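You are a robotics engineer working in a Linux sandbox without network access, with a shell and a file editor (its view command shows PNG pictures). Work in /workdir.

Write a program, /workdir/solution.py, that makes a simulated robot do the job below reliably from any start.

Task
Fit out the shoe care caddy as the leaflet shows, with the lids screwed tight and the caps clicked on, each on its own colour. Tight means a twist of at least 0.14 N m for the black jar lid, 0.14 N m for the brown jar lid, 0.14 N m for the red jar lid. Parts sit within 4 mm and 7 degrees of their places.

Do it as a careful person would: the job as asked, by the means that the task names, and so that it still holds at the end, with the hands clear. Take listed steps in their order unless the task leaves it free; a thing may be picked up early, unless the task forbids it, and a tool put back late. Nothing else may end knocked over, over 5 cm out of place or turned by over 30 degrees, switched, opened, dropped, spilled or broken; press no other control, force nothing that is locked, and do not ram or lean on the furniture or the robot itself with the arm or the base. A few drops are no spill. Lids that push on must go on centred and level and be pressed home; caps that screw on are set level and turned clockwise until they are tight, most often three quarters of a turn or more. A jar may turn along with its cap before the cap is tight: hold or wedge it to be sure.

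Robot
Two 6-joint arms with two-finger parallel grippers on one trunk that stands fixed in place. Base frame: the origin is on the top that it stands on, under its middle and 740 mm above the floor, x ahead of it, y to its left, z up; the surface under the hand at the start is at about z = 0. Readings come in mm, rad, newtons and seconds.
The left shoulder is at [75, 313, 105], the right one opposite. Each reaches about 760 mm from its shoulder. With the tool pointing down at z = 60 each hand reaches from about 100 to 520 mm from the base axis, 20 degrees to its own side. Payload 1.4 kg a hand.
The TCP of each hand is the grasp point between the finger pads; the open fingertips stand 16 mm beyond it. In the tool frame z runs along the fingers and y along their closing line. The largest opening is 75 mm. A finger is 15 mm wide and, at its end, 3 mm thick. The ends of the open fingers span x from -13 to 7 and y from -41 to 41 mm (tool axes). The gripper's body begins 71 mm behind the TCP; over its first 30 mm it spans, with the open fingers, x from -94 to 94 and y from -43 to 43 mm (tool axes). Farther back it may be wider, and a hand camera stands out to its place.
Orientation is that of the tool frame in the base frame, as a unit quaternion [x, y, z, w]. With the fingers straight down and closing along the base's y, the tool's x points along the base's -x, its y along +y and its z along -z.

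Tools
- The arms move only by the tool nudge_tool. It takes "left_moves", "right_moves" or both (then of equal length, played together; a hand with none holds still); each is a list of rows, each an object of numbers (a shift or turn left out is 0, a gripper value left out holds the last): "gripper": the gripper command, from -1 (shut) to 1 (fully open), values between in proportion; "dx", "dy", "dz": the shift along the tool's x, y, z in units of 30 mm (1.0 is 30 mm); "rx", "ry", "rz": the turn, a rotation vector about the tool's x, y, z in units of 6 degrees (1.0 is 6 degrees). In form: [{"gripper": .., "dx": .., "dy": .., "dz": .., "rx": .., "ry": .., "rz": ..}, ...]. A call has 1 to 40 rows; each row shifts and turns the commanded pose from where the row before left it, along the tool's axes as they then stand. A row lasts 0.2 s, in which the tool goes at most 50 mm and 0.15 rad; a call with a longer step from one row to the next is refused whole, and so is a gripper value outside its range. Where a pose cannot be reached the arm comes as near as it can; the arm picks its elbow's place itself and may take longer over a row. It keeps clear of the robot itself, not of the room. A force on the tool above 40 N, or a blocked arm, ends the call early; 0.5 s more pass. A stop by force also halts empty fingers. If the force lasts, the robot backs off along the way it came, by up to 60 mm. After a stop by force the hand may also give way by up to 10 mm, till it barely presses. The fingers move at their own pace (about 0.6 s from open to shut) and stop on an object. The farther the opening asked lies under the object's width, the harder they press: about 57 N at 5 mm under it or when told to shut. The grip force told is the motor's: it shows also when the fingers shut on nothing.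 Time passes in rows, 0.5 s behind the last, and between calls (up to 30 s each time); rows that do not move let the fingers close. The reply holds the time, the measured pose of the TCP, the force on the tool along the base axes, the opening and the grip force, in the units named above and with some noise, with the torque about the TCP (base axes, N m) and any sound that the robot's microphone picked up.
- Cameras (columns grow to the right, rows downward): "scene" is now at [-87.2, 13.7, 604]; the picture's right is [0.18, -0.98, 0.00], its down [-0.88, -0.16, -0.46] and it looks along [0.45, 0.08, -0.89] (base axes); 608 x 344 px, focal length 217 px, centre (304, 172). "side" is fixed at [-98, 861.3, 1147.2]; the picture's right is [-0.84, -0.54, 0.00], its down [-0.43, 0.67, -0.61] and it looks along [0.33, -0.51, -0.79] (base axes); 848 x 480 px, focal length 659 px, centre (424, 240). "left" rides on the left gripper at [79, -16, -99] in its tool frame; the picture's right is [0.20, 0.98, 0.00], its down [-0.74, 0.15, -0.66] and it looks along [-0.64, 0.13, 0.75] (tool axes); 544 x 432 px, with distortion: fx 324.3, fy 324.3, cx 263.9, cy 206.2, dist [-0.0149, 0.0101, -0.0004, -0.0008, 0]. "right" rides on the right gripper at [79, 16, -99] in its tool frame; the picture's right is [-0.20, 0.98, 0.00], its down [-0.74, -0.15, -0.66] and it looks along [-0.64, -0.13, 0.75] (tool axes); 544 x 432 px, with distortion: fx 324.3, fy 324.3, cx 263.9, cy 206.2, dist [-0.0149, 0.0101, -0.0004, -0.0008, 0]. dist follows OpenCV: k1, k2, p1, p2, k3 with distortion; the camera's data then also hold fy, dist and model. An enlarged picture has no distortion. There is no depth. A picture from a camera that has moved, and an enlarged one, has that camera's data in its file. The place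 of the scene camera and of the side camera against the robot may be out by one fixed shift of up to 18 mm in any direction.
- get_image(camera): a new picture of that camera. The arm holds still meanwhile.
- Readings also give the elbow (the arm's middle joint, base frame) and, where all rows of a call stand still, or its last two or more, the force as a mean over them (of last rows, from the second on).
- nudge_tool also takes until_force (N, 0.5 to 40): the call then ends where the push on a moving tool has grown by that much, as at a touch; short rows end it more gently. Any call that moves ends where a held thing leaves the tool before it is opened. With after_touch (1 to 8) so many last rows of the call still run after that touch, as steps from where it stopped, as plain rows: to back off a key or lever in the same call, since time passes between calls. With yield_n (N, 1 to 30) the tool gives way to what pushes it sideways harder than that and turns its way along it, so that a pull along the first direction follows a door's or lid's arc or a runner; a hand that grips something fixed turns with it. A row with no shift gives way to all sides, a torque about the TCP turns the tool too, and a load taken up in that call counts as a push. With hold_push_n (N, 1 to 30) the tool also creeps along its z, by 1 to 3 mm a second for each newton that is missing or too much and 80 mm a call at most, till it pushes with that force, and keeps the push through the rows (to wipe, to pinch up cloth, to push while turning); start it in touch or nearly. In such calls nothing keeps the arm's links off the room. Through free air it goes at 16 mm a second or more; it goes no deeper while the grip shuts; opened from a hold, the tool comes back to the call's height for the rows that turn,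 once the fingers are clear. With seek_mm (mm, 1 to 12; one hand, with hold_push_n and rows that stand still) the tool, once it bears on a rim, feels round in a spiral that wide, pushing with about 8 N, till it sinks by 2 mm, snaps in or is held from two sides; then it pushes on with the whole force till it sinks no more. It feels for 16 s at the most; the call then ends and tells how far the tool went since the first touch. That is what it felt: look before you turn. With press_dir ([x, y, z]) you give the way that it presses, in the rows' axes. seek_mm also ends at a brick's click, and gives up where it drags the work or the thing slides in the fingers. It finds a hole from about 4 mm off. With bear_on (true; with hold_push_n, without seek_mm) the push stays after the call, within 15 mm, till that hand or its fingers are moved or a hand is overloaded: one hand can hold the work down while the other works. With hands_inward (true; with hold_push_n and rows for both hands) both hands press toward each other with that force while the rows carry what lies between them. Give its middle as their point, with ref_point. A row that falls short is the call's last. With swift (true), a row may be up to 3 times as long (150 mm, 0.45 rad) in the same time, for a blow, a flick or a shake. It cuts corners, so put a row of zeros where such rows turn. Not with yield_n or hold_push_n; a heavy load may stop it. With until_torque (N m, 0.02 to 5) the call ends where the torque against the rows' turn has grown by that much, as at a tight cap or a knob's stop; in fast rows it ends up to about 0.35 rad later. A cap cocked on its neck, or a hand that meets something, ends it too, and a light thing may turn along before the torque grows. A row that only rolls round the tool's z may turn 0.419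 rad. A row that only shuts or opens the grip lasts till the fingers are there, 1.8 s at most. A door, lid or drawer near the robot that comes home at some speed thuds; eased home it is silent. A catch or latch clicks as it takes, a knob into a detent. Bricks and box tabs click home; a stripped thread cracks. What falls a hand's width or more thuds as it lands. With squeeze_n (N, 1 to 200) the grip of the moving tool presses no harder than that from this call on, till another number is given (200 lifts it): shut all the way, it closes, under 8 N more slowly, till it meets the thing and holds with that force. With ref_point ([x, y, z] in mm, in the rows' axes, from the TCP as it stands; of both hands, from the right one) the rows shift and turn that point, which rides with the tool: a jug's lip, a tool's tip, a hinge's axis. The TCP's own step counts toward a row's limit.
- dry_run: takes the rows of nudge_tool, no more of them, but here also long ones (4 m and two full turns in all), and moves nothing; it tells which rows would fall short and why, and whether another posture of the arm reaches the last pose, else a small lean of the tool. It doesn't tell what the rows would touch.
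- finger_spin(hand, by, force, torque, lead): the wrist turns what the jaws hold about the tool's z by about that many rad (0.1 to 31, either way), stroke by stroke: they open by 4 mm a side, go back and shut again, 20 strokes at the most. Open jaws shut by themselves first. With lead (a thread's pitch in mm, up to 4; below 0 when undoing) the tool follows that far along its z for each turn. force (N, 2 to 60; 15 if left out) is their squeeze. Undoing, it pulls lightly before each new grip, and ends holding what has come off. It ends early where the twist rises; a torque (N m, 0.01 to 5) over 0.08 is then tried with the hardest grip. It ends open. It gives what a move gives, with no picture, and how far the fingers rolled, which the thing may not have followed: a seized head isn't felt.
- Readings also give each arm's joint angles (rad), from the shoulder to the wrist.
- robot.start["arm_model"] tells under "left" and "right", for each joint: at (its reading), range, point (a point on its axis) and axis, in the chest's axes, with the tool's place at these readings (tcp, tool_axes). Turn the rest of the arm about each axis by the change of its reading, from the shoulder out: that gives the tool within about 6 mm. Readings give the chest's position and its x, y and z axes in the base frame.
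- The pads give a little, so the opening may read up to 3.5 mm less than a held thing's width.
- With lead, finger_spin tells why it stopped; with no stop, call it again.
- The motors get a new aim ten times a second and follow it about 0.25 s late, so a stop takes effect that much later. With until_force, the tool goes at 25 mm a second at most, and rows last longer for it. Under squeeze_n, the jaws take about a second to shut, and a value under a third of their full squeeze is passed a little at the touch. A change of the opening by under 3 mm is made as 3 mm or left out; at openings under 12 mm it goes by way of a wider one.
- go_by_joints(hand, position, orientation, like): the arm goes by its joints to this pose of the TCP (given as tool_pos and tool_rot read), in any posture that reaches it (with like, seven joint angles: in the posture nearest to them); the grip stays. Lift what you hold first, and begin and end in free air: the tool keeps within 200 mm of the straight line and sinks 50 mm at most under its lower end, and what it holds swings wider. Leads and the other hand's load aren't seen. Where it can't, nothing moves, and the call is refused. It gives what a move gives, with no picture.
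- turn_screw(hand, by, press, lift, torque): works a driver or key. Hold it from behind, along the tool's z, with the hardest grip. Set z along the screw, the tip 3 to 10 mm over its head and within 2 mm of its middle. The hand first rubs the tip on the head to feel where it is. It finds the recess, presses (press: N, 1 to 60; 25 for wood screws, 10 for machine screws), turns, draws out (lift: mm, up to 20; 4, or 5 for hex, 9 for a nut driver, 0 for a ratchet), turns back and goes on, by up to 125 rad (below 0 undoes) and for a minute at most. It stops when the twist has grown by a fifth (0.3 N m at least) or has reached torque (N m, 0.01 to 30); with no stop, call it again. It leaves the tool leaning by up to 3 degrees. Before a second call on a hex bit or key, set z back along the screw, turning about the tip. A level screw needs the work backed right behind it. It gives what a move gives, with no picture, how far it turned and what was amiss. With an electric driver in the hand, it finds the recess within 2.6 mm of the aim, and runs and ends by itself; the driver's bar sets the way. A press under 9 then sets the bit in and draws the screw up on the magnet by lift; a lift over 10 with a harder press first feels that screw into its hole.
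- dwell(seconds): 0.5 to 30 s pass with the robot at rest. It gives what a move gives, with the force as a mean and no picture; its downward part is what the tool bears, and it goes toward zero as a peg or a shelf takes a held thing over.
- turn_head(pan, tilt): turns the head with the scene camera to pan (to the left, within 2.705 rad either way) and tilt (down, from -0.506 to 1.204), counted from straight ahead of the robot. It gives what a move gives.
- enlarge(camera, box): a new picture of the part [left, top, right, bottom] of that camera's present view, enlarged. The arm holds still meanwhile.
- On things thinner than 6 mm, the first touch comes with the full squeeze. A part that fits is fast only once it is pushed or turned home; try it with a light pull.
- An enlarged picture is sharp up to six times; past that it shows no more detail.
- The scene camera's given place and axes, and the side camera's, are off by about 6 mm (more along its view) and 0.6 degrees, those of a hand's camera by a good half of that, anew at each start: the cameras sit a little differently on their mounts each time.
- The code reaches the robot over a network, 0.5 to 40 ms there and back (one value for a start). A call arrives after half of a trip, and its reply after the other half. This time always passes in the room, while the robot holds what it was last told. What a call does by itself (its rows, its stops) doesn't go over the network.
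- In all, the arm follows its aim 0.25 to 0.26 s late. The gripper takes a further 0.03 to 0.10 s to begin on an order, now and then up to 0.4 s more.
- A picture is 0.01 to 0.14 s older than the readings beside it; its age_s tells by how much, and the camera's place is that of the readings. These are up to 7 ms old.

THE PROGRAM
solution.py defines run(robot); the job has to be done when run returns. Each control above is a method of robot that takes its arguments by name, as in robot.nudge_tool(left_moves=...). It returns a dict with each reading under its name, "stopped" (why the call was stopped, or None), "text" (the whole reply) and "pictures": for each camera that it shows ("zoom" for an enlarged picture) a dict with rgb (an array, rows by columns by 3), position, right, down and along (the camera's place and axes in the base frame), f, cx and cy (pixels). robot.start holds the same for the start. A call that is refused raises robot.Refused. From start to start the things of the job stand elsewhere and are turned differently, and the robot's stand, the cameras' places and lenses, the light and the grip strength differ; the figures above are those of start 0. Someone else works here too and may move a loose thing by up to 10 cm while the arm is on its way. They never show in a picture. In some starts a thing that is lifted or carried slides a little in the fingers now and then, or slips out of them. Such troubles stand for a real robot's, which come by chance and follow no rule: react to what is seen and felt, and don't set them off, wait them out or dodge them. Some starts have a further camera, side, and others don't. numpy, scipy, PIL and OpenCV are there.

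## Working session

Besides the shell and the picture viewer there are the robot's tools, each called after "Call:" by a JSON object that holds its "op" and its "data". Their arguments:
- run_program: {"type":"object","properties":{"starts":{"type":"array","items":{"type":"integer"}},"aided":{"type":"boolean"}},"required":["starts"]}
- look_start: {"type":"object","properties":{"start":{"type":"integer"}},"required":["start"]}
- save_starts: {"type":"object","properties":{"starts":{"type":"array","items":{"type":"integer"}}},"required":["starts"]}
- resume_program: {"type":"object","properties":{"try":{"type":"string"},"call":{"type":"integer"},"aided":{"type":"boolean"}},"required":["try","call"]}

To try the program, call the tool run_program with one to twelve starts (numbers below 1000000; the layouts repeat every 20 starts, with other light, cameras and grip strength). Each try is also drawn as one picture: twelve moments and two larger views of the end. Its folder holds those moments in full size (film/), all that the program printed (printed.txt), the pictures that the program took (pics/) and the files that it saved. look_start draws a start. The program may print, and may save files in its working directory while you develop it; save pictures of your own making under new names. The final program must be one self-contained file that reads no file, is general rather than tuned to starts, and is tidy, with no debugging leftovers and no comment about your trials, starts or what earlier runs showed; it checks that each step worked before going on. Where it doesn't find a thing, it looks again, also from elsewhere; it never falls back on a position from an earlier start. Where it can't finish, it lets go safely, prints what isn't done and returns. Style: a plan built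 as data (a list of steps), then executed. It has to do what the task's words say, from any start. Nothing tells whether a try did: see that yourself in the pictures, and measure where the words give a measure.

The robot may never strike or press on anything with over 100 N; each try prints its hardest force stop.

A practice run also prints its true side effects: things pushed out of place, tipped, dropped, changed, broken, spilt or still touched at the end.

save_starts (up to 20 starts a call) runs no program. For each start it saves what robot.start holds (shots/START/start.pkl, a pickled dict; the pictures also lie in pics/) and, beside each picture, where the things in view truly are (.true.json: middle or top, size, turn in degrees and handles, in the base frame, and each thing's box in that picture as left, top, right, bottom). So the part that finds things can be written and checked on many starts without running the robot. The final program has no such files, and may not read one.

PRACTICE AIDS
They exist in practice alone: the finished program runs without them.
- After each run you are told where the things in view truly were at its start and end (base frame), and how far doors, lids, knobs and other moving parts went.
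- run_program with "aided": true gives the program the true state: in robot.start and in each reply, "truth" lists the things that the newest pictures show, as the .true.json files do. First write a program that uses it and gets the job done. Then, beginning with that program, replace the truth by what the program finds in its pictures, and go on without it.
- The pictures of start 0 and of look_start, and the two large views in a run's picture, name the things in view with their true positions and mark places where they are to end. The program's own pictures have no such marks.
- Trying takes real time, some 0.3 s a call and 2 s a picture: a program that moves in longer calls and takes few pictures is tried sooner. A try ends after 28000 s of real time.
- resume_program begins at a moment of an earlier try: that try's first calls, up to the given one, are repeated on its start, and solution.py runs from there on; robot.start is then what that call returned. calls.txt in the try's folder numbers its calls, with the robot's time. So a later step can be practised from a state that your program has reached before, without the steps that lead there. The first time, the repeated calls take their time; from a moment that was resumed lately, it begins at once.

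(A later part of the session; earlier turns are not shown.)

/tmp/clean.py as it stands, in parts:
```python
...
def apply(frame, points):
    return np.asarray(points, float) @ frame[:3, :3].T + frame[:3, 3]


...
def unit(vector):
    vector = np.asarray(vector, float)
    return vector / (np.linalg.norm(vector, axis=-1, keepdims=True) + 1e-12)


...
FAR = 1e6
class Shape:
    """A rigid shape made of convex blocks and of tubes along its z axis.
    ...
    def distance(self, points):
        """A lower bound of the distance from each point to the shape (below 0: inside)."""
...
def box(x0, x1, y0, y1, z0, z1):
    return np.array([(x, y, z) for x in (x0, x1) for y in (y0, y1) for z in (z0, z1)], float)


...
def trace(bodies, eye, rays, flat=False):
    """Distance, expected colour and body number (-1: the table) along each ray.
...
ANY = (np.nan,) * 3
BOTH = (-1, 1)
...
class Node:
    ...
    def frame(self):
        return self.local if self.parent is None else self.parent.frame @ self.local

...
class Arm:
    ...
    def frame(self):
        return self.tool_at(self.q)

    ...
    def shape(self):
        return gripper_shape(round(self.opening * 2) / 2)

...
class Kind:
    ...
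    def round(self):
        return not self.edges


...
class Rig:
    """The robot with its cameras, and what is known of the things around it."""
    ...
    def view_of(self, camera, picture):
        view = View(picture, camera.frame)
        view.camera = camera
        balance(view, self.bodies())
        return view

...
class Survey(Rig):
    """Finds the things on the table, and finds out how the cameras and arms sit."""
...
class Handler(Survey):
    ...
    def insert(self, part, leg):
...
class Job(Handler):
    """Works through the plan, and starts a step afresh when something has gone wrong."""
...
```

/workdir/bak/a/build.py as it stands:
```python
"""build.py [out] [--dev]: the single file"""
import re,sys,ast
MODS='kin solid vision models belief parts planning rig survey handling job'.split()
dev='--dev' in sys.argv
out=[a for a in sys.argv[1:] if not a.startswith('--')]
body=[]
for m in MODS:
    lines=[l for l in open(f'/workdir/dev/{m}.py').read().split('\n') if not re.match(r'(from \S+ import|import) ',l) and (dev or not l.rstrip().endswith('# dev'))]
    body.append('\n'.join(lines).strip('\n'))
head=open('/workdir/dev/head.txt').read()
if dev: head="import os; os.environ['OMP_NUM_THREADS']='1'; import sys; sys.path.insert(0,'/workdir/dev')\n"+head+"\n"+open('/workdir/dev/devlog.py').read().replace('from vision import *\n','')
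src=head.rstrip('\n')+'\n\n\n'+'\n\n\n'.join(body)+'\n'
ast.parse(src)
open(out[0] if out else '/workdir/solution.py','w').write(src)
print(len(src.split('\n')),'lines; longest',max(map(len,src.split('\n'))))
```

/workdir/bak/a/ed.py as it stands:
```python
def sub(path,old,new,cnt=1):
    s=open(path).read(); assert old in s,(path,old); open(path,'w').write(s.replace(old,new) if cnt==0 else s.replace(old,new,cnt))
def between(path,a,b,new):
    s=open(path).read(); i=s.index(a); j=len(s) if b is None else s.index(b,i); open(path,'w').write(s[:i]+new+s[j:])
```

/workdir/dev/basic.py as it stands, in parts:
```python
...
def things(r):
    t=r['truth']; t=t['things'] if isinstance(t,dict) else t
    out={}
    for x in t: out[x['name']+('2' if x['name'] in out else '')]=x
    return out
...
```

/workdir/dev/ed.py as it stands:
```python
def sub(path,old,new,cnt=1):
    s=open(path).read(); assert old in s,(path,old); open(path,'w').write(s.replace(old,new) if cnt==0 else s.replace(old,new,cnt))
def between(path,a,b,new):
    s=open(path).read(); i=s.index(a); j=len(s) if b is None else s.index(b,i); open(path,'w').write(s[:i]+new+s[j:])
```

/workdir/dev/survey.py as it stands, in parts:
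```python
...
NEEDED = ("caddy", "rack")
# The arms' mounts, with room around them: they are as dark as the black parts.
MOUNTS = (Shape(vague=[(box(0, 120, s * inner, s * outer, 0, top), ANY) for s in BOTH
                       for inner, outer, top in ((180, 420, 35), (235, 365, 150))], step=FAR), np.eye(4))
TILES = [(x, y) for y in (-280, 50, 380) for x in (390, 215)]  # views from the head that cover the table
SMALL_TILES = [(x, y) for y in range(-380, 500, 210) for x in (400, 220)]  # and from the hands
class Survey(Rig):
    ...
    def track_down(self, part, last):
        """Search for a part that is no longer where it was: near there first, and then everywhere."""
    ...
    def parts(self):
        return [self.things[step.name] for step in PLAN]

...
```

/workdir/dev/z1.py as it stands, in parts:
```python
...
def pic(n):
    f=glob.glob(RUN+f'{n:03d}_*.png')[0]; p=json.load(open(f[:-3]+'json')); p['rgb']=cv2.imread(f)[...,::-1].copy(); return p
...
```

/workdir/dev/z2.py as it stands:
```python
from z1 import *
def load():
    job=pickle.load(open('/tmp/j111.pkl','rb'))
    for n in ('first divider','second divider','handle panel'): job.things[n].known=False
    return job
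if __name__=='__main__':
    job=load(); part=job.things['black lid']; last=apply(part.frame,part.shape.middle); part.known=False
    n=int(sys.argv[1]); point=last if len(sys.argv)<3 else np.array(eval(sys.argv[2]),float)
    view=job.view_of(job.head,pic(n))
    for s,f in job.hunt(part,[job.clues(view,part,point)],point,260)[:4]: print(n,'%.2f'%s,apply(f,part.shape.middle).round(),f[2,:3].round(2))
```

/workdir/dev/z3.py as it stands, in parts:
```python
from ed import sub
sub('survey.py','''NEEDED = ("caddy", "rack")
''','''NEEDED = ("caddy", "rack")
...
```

```bash
cd /workdir/dev; cat > z4.py <<'E'
from ed import sub
sub('survey.py','''# The arms' mounts, with room around them: they are as dark as the black parts.
MOUNTS = (Shape(vague=[(box(0, 120, s * inner, s * outer, 0, top), ANY) for s in BOTH
                       for inner, outer, top in ((180, 420, 35), (235, 365, 150))], step=FAR), np.eye(4))
''','''# The mounts of the head and the arms, which are as dark as the black parts.
MOUNTS = (Shape(vague=[(box(-250, 55, -60, 60, 0, 70), ANY),
                       *((box(5, front, s * inner, s * outer, 0, top), ANY) for s in BOTH
                         for front, inner, outer, top in ((110, 185, 415, 28), (102, 245, 355, 105)))], step=FAR), np.eye(4))
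''')
E
python z4.py; nproc
cat > z5.py <<'E'
from z2 import *
import glob
eye=np.array([-80.,0,610]); worst=[]
for d in sorted(glob.glob('/workdir/shots/*')):
    f=glob.glob(d+'/**/*scene*.true.json',recursive=True)[0]; T=json.load(open(f)); T=T if isinstance(T,list) else T.get('things',T)
    for t in T:
        p=t.get('middle') or t.get('top')
        if p and any(k in t['name'] for k in ('lid','cap','jar','bottle')):
            ring=np.array([(p[0]+r*np.cos(a),p[1]+r*np.sin(a),0) for a in np.arange(12)*np.pi/6 for r in (30,)])
            hidden=(trace([MOUNTS],eye,unit(ring-eye))[2]>=0).mean()
            worst.append((round(float(MOUNTS[0].distance(np.array([[p[0],p[1],15.]]))[0])),round(hidden,2),d[-2:],t['name'],p))
print(len(worst)); [print(w) for w in sorted(worst)[:5]]; print('most hidden',max(w[1] for w in worst))
E
cat > z6.py <<'E'
from z2 import *
job=load(); part=job.things['black lid']; last=apply(part.frame,part.shape.middle)
job.park=lambda arm:None; job.from_hands=lambda *a,**k:iter(())
ns=iter([212,211,211,211,211,211,211])
job.head_view=lambda p,f: job.view_of(job.head,pic(next(ns)))
job.track_down(part,last); print('RESULT',part.known,part.frame[:3,3].round(1),part.frame[2,:3].round(2),part.guesses[0][0])
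E
export OMP_NUM_THREADS=1; (timeout 60 python z2.py 212 | tail -3 > /tmp/a) & (timeout 60 python z2.py 205 | tail -3 > /tmp/b) & (timeout 60 python z2.py 213 "[66,-271,20]" | tail -3 > /tmp/c) &  (timeout 60 python z5.py > /tmp/d 2>&1) & (timeout 90 python z6.py 2>&1 | tail -8 > /tmp/e) & wait; cat /tmp/a /tmp/b /tmp/c /tmp/d /tmp/e
```

```text
2
212 2.41 [ 279. -299.   11.] [-0.03 -0.01  1.  ]
212 2.40 [ 277. -295.   16.] [-0.02 -0.1   0.99]
205 2.67 [ 272. -293.   24.] [-0.76 -0.14  0.64]
205 2.66 [ 278. -298.   12.] [-0.07 -0.11  0.99]
205 2.65 [ 272. -293.   23.] [-0.68 -0.08  0.73]
213 1.44 [ 191. -439.   45.] [-0.18  0.61  0.77]
213 1.41 [ 188. -438.   50.] [0.19 0.59 0.79]
213 1.39 [ 186. -437.   48.] [-0.61 -0.71  0.33]
0
Traceback (most recent call last):
  File "/workdir/dev/z5.py", line 12, in <module>
    print(len(worst)); [print(w) for w in sorted(worst)[:5]]; print('most hidden',max(w[1] for w in worst))
                                                                                  ~~~^^^^^^^^^^^^^^^^^^^^^
ValueError: max() iterable argument is empty
RESULT True [ 274.  -294.7   13.2] [-0.04 -0.01  1.  ] 0.7275011225205493
```

```bash
cd /workdir/dev; cat build.py; cat stub.txt; ls -la freeze; cat freeze | head -40; cat /workdir/runs/053_start110/printed.txt
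```

```text
"""build.py [out] [--dev]: the single file"""
import re,sys,ast
MODS='kin solid vision hunt models belief parts planning rig survey handling job'.split()
dev='--dev' in sys.argv
out=[a for a in sys.argv[1:] if not a.startswith('--')]
body=[]
for m in MODS:
    lines=[l for l in open(f'/workdir/dev/{m}.py').read().split('\n') if not re.match(r'(from \S+ import|import) ',l) and (dev or not l.rstrip().endswith('# dev'))]
    body.append('\n'.join(lines).strip('\n'))
head=open('/workdir/dev/head.txt').read()
if dev: head="import os; os.environ['OMP_NUM_THREADS']='1'; import sys; sys.path.insert(0,'/workdir/dev')\n"+head+"\n"+open('/workdir/dev/devlog.py').read().replace('from vision import *\n','')
src=head.rstrip('\n')+'\n\n\n'+'\n\n\n'.join(body)+'\n'
ast.parse(src)
open(out[0] if out else '/workdir/solution.py','w').write(src)
print(len(src.split('\n')),'lines; longest',max(map(len,src.split('\n'))))
import os; os.environ['OMP_NUM_THREADS']='1'
import sys; sys.path.insert(0,'/workdir/dev')
from job import *
-rwxr-xr-x 1 agent agent 294 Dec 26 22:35 freeze
#!/bin/bash
rm -rf /workdir/frozen; mkdir /workdir/frozen; cd /workdir/dev
cp kin.py solid.py vision.py hunt.py models.py belief.py parts.py planning.py rig.py survey.py handling.py job.py devlog.py drop.py /workdir/frozen/
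sed 's#/workdir/dev#/workdir/frozen#' stub.txt > /workdir/solution.py
black dauber: the black dauber doesn't go in
black dauber: the black dauber doesn't go in
black dauber: the black dauber is not as it was put
black dauber: the black dauber is not where it was
black dauber: the black dauber is not where it was
black dauber: the black dauber is not where it was
black dauber: the black dauber is not where it was
the black dauber could not be fitted
Not done: black dauber, brown dauber, red dauber, shoe horn
```

```bash
cd /workdir/dev; python build.py /tmp/clean.py && python unused.py; diff clean_v2.txt /tmp/clean.py; cp /tmp/clean.py clean_v3.txt; mkdir -p /workdir/frozen; cp /tmp/clean.py /workdir/frozen/clean3.py
END=$(date -d '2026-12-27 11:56:30 UTC' +%s)
cat > /workdir/solution.py <<E
import os; os.environ['OMP_NUM_THREADS']='1'
import sys, time; sys.path.insert(0,'/workdir/frozen')
import clean3 as C
class Stop(BaseException): pass
def run(robot):
    call, track = C.Rig.call, C.Survey.track_down
    def guarded(self, control, **a):
        if time.time() > $END or self.clock > 600: raise Stop('time, clock %.0f' % self.clock)
        return call(self, control, **a)
    def tracked(self, part, last):
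        track(self, part, last); print('tracked', part.name, part.known, 'from', last.round(), 'to', part.frame[:3, 3].round(1), 'clock', self.clock)
    def screw(self, part): raise Stop('%s is on its jar, clock %.0f' % (part.name, self.clock))
    C.Rig.call, C.Survey.track_down, C.Job.screw = guarded, tracked, screw
    try: C.run(robot)
    except Stop as s: print('check ended:', s)
E
cd /workdir; python -c "import solution; print('ok')"; f=$(find shots/11 -name '*scene*.true.json' | head -1); head -c 600 $f
```

```text
2847 lines; longest 128
unused arg on_table thing
dups []
undefined set()
1843a1844,1847
> # The mounts of the head and the arms, which are as dark as the black parts.
> MOUNTS = (Shape(vague=[(box(-250, 55, -60, 60, 0, 70), ANY),
>                        *((box(5, front, s * inner, s * outer, 0, top), ANY) for s in BOTH
>                          for front, inner, outer, top in ((110, 185, 415, 28), (102, 245, 355, 105)))], step=FAR), np.eye(4))
2067c2071
<         view.frame, guesses, rivals = view.camera.frame, [], self.bodies()
---
>         view.frame, guesses, rivals = view.camera.frame, [], [*self.bodies(), MOUNTS]
2127c2131
<         return Clues(view, part.shape, self.bodies(part), np.array([*point[:2], 20]))
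---
>         return Clues(view, part.shape, [*self.bodies(part), MOUNTS], np.array([*point[:2], 20]))
ok
{"time_s": 0.0, "things": [{"name": "shoe care caddy", "centre": [269.0, 74.0, 25.0], "size": [300.0, 190.0, 50.0], "yaw": 163.0, "tilt": 0, "foot_top_z": [0.0, 50.0], "box": [234, 109, 365, 246]}, {"name": "slotted divider", "centre": [351.0, 385.0, 29.0], "size": [172.0, 6.0, 42.0], "yaw": -89.0, "tilt": 0, "foot_top_z": [8.0, 50.0], "box": [181, 118, 228, 135]}, {"name": "slotted divider", "centre": [296.0, 384.0, 29.0], "size": [172.0, 6.0, 42.0], "yaw": -89.0, "tilt": 0, "foot_top_z": [8.0, 50.0], "box": [181, 135, 222, 152]}, {"name": "handle panel", "centre": [406.0, 386.0, 66.0], "size
```

```bash
cd /workdir/dev; sed -i "s/t.get('middle') or/t.get('centre') or/" z5.py; OMP_NUM_THREADS=1 timeout 40 python z5.py
```

```text
152
(59, np.float64(0.0), '18', 'black jar lid', [169.0, -146.0, 14.0])
(60, np.float64(0.0), '12', 'black jar lid', [170.0, -284.0, 15.0])
(65, np.float64(0.0), '/5', 'black jar lid', [175.0, -184.0, 15.0])
(67, np.float64(0.0), '10', 'brown jar lid', [177.0, -293.0, 14.0])
(71, np.float64(0.0), '11', 'brown jar lid', [181.0, -315.0, 16.0])
most hidden 0.0
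```

Call:
{"op": "run_program", "data": {"starts": [111], "aided": true}}

```text
start 111: the program ran to its end; ended at 349 s after 190 calls; force stops 0; side effects: none; picture: runs/054_start111/film.png
truly, at the start (base frame, mm): shoe care caddy middle [269.0, 74.0, 25.0], turned 163.0 degrees; slotted divider middle [351.0, 385.0, 29.0], turned -89.0 degrees; slotted divider middle [296.0, 384.0, 29.0], turned -89.0 degrees; handle panel middle [406.0, 386.0, 66.0], turned -89.0 degrees; black dauber middle [229.0, 418.0, 64.0], turned -89.0 degrees; brown dauber middle [230.0, 348.0, 64.0], turned -89.0 degrees; red dauber middle [228.0, 488.0, 64.0], turned -89.0 degrees; shoe horn middle [230.0, 283.0, 64.0], turned -89.0 degrees; black polish jar middle [309.0, -132.0, 31.0], turned 136.0 degrees; brown polish jar middle [290.0, -236.0, 31.0], turned -94.0 degrees; red polish jar middle [290.0, -334.0, 31.0], turned -29.0 degrees; white cleaner bottle middle [373.0, -273.0, 55.0], turned -94.0 degrees; blue gloss bottle middle [368.0, -332.0, 55.0], turned -94.0 degrees; black jar lid middle [207.0, -230.0, 16.0], turned -94.0 degrees; brown jar lid middle [181.0, -315.0, 16.0], turned -8.0 degrees; red jar lid middle [196.0, -135.0, 16.0], turned 164.0 degrees
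truly, at the end (base frame, mm): shoe care caddy middle [269.0, 74.0, 25.0], turned 163.0 degrees; slotted divider middle [315.0, 61.0, 29.0], turned -107.0 degrees; slotted divider middle [224.0, 88.0, 29.0], turned 73.0 degrees; handle panel middle [270.0, 74.0, 66.0], turned 163.0 degrees; black dauber middle [229.0, 418.0, 64.0], turned -89.0 degrees; brown dauber middle [230.0, 348.0, 64.0], turned -89.0 degrees; red dauber middle [228.0, 488.0, 64.0], turned -89.0 degrees; shoe horn middle [230.0, 283.0, 64.0], turned -89.0 degrees; black polish jar middle [372.0, 91.0, 31.0], turned 47.0 degrees; brown polish jar middle [282.0, 117.0, 31.0], turned -4.0 degrees; red polish jar middle [191.0, 144.0, 31.0], turned 31.0 degrees; white cleaner bottle middle [373.0, -273.0, 55.0], turned -94.0 degrees; blue gloss bottle middle [368.0, -332.0, 55.0], turned -94.0 degrees; black jar lid middle [372.0, 91.0, 54.0], turned -24.0 degrees; brown jar lid middle [181.0, -315.0, 16.0], turned -8.0 degrees; red jar lid middle [196.0, -135.0, 16.0], turned 164.0 degrees
check ended: black lid is on its jar, clock 349
```

```bash
cp /workdir/dev/clean_v3.txt /workdir/solution.py; cat /workdir/runs/054_start111/printed.txt; tail -2 /workdir/runs/054_start111/calls.txt; stat -c '%y %n' /workdir/runs/054_start111/* 
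```

```text
check ended: black lid is on its jar, clock 349
189 349.3 s get_image
190 349.4 s enlarge
1970-01-01 00:00:00.000000000 +0000 /workdir/runs/054_start111/calls.txt
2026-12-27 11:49:48.704573196 +0000 /workdir/runs/054_start111/film
1970-01-01 00:00:00.000000000 +0000 /workdir/runs/054_start111/film.png
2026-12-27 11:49:24.341764477 +0000 /workdir/runs/054_start111/pics
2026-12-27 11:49:26.064574213 +0000 /workdir/runs/054_start111/printed.txt
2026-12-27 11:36:44.343777007 +0000 /workdir/runs/054_start111/solution.py
```

View /workdir/runs/054_start111/film.png

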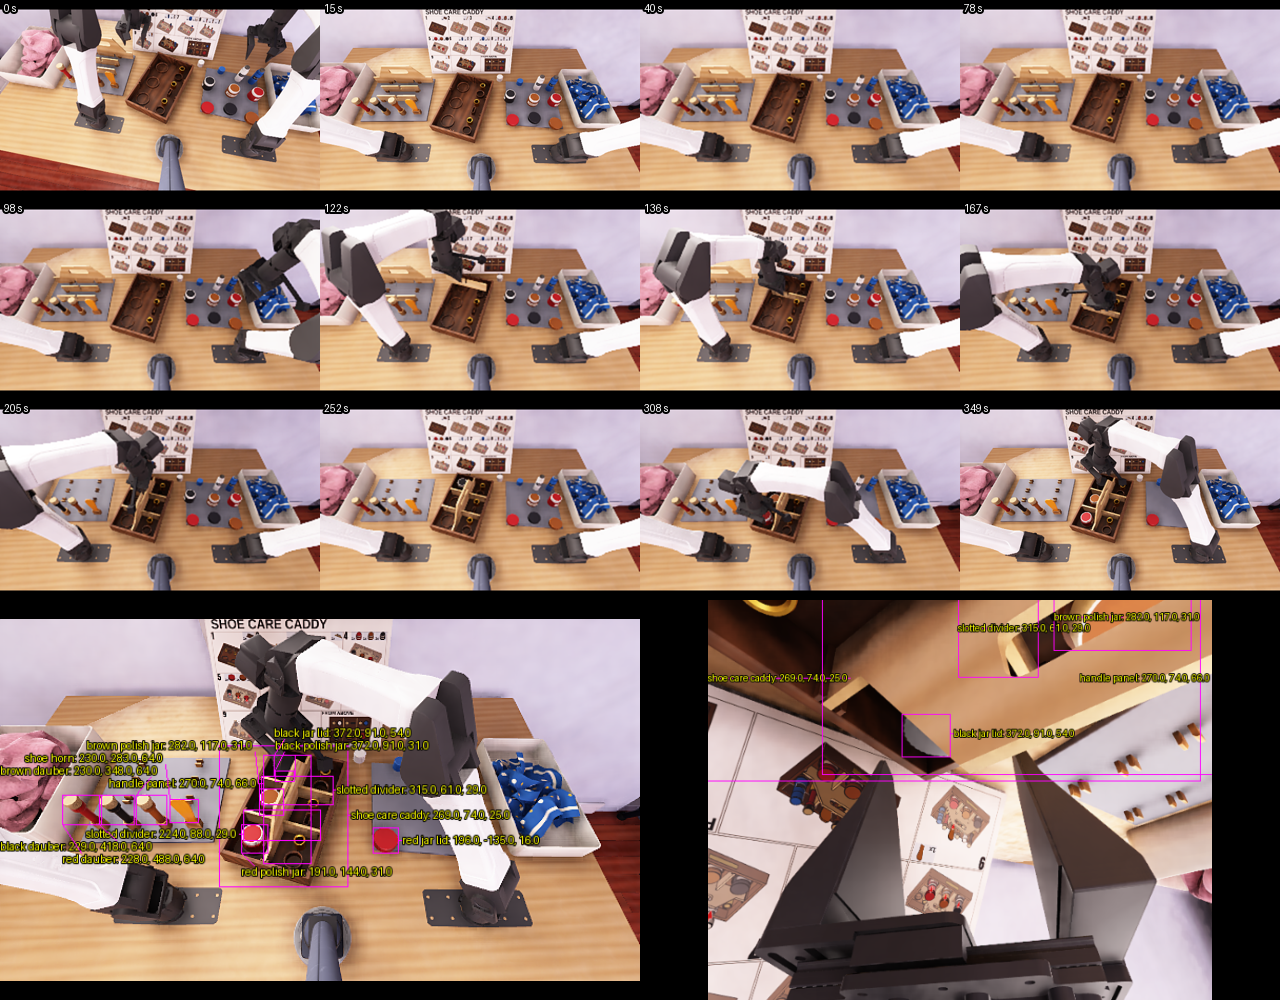

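```bash
cd /workdir; python - <<'E'
import cv2,glob,numpy as np,re
ims=[]
for s in range(107,117):
    fs=sorted(glob.glob(f'runs/053_start{s}/film/*'))
    im=cv2.imread(f'runs/053_start{s}/film.png')
    if s==107: print([f.split('/')[-1] for f in fs])
    last=[f for f in fs if 'scene' in f] or fs
    a=cv2.imread(last[-1]); h,w=a.shape[:2]
    a=a[int(h*.22):int(h*.82),int(w*.30):int(w*.66)]
    a=cv2.resize(a,(400,380),interpolation=cv2.INTER_CUBIC); a=(255*(a/255.)**0.8).astype(np.uint8)
    cv2.putText(a,str(s),(4,22),0,0.8,(0,255,255),2); ims.append(a)
cv2.imwrite('pics/ends.png',np.vstack([np.hstack(ims[:5]),np.hstack(ims[5:])]))
E
for s in 107 108 109 112 113 114 115 116; do echo "== $s: $(tr '\n' ';' < runs/053_start$s/printed.txt)"; done
cmp solution.py dev/clean_v3.txt && echo final-in-place; grep -nE "^(import|from) " solution.py; grep -nE "open\(|pickle|truth|# dev|log\(|sys\.path|start [0-9]" solution.py | grep -v "np.log("; cd /tmp && python -c "
import importlib.util as u; s=u.spec_from_file_location('s','/workdir/solution.py'); m=u.module_from_spec(s); s.loader.exec_module(m); print(len(m.PLAN),'steps', m.run)"; cd /workdir/dev; grep -n "def screw" -A48 handling.py
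```

```text
['00_0s.png', '01_48s.png', '02_103s.png', '03_159s.png', '04_224s.png', '05_292s.png', '06_419s.png', '07_517s.png', '08_714s.png', '09_980s.png', '10_1094s.png', '11_1251s.png']
== 107: The caddy is fitted out.;
== 108: handle panel: the handle panel doesn't go in;blue cap: the blue cap has swung in the fingers;black dauber: the black dauber is not as it was put;black dauber: the black dauber is not where it was;The caddy is fitted out.;
== 109: white cap: the white cap is not where it was;The caddy is fitted out.;
== 112: brown lid: the brown lid slipped out of the fingers;brown lid: the brown lid is not where it was;blue cap: the blue cap slipped out of the fingers;The caddy is fitted out.;
== 113: The caddy is fitted out.;
== 114: The caddy is fitted out.;
== 115: The caddy is fitted out.;
== 116: black jar: the black jar slipped out of the fingers;red jar: the red jar is not where it was;The caddy is fitted out.;
final-in-place
7:import re
8:from contextlib import suppress
9:from copy import copy
10:from dataclasses import dataclass, replace
11:from functools import lru_cache
12:from itertools import product, takewhile
14:import cv2
15:import numpy as np
16:from scipy.cluster.vq import kmeans2
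17:from scipy.linalg import block_diag
18:from scipy.ndimage import distance_transform_edt
19:from scipy.spatial import ConvexHull
20:from scipy.spatial.transform import Rotation
1049:    """An arm's readings, and a model of how far they are from the truth: the pose of its foot,
17 steps <function run at 0x7fde378918a0>
413:    def screw(self, lid):
414-        """Run the lid down under a light push.  Then tighten it under a hard one, which keeps the jar from turning."""
415-        leg, caddy, proofs = self.turning_leg(lid), self.things["caddy"], 0
416-        log('turning', leg.arm.hand, 'cost %.1f' % leg.cost, 'sweep %.0f' % np.degrees(leg.target.sweep), inv(leg.hold)[:3, 2])  # dev
417-        self.reach(lid, leg)
418-        limit = max(lid.turned, THREAD) + THREAD
419-        while proofs < 2 or lid.turned < THREAD + deg(70):
420-            if lid.turned > limit or leg.target.sweep < deg(15):
421-                raise Trouble(f"the {lid.name} doesn't get tight")
422-            beyond = lid.turned + leg.target.sweep - THREAD
423-            twist = self.stroke(lid, leg, np.interp(beyond, deg([-130, -50, 100, 250]), [10, 28, 30, 33]))
424-            proofs += lid.turned > THREAD and twist > 1.1 * TIGHT
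425-            leg.seat[2, 3] = lid.seat[2, 3] - RUN * min(lid.turned / THREAD, 1)
426-            lid.put(leg.seat.copy(), lid.spread([0.5, 0.5, 0.8], 0.5), leg.base)
427-            caddy.loosen(spread_of([1, 1, 0], [0, 0, 0.3]))
428-            fit = self.look(leg.arm, caddy, lid)[0]
429-            if fit.count > 100 and not fit.good:
430-                raise Trouble("the caddy has moved")
431-            log('stroke %.0f' % np.degrees(lid.turned), 'twist %.2f' % twist, 'F', leg.strain, lid.local[:3, 3], truth_of(lid.step.colour))  # dev
432-        self.glide(leg.arm, leg.arm.frame @ inv(leg.target.tool) @ leg.target.back, pace=8)
433-        lid.put(shifted(leg.seat, RUN / 2 * UP), lid.spread([0.4, 0.4, 2.5], 1), leg.base)
434-        self.verify(lid, leg.arm, leg.seat)
```

View /workdir/pics/ends.png

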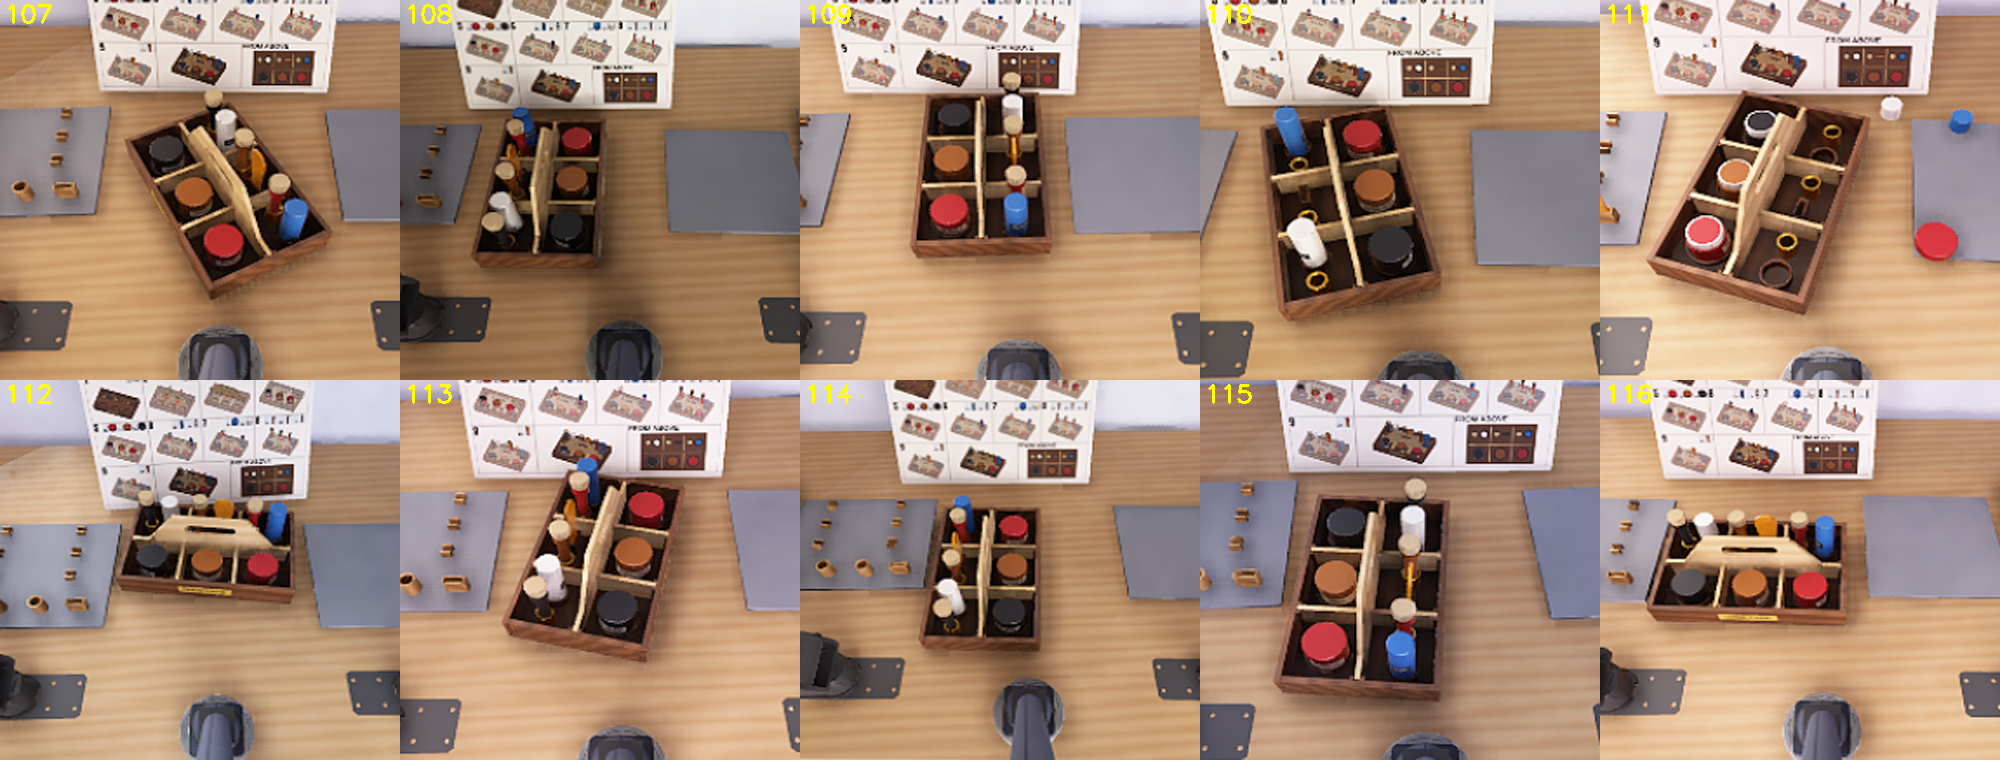

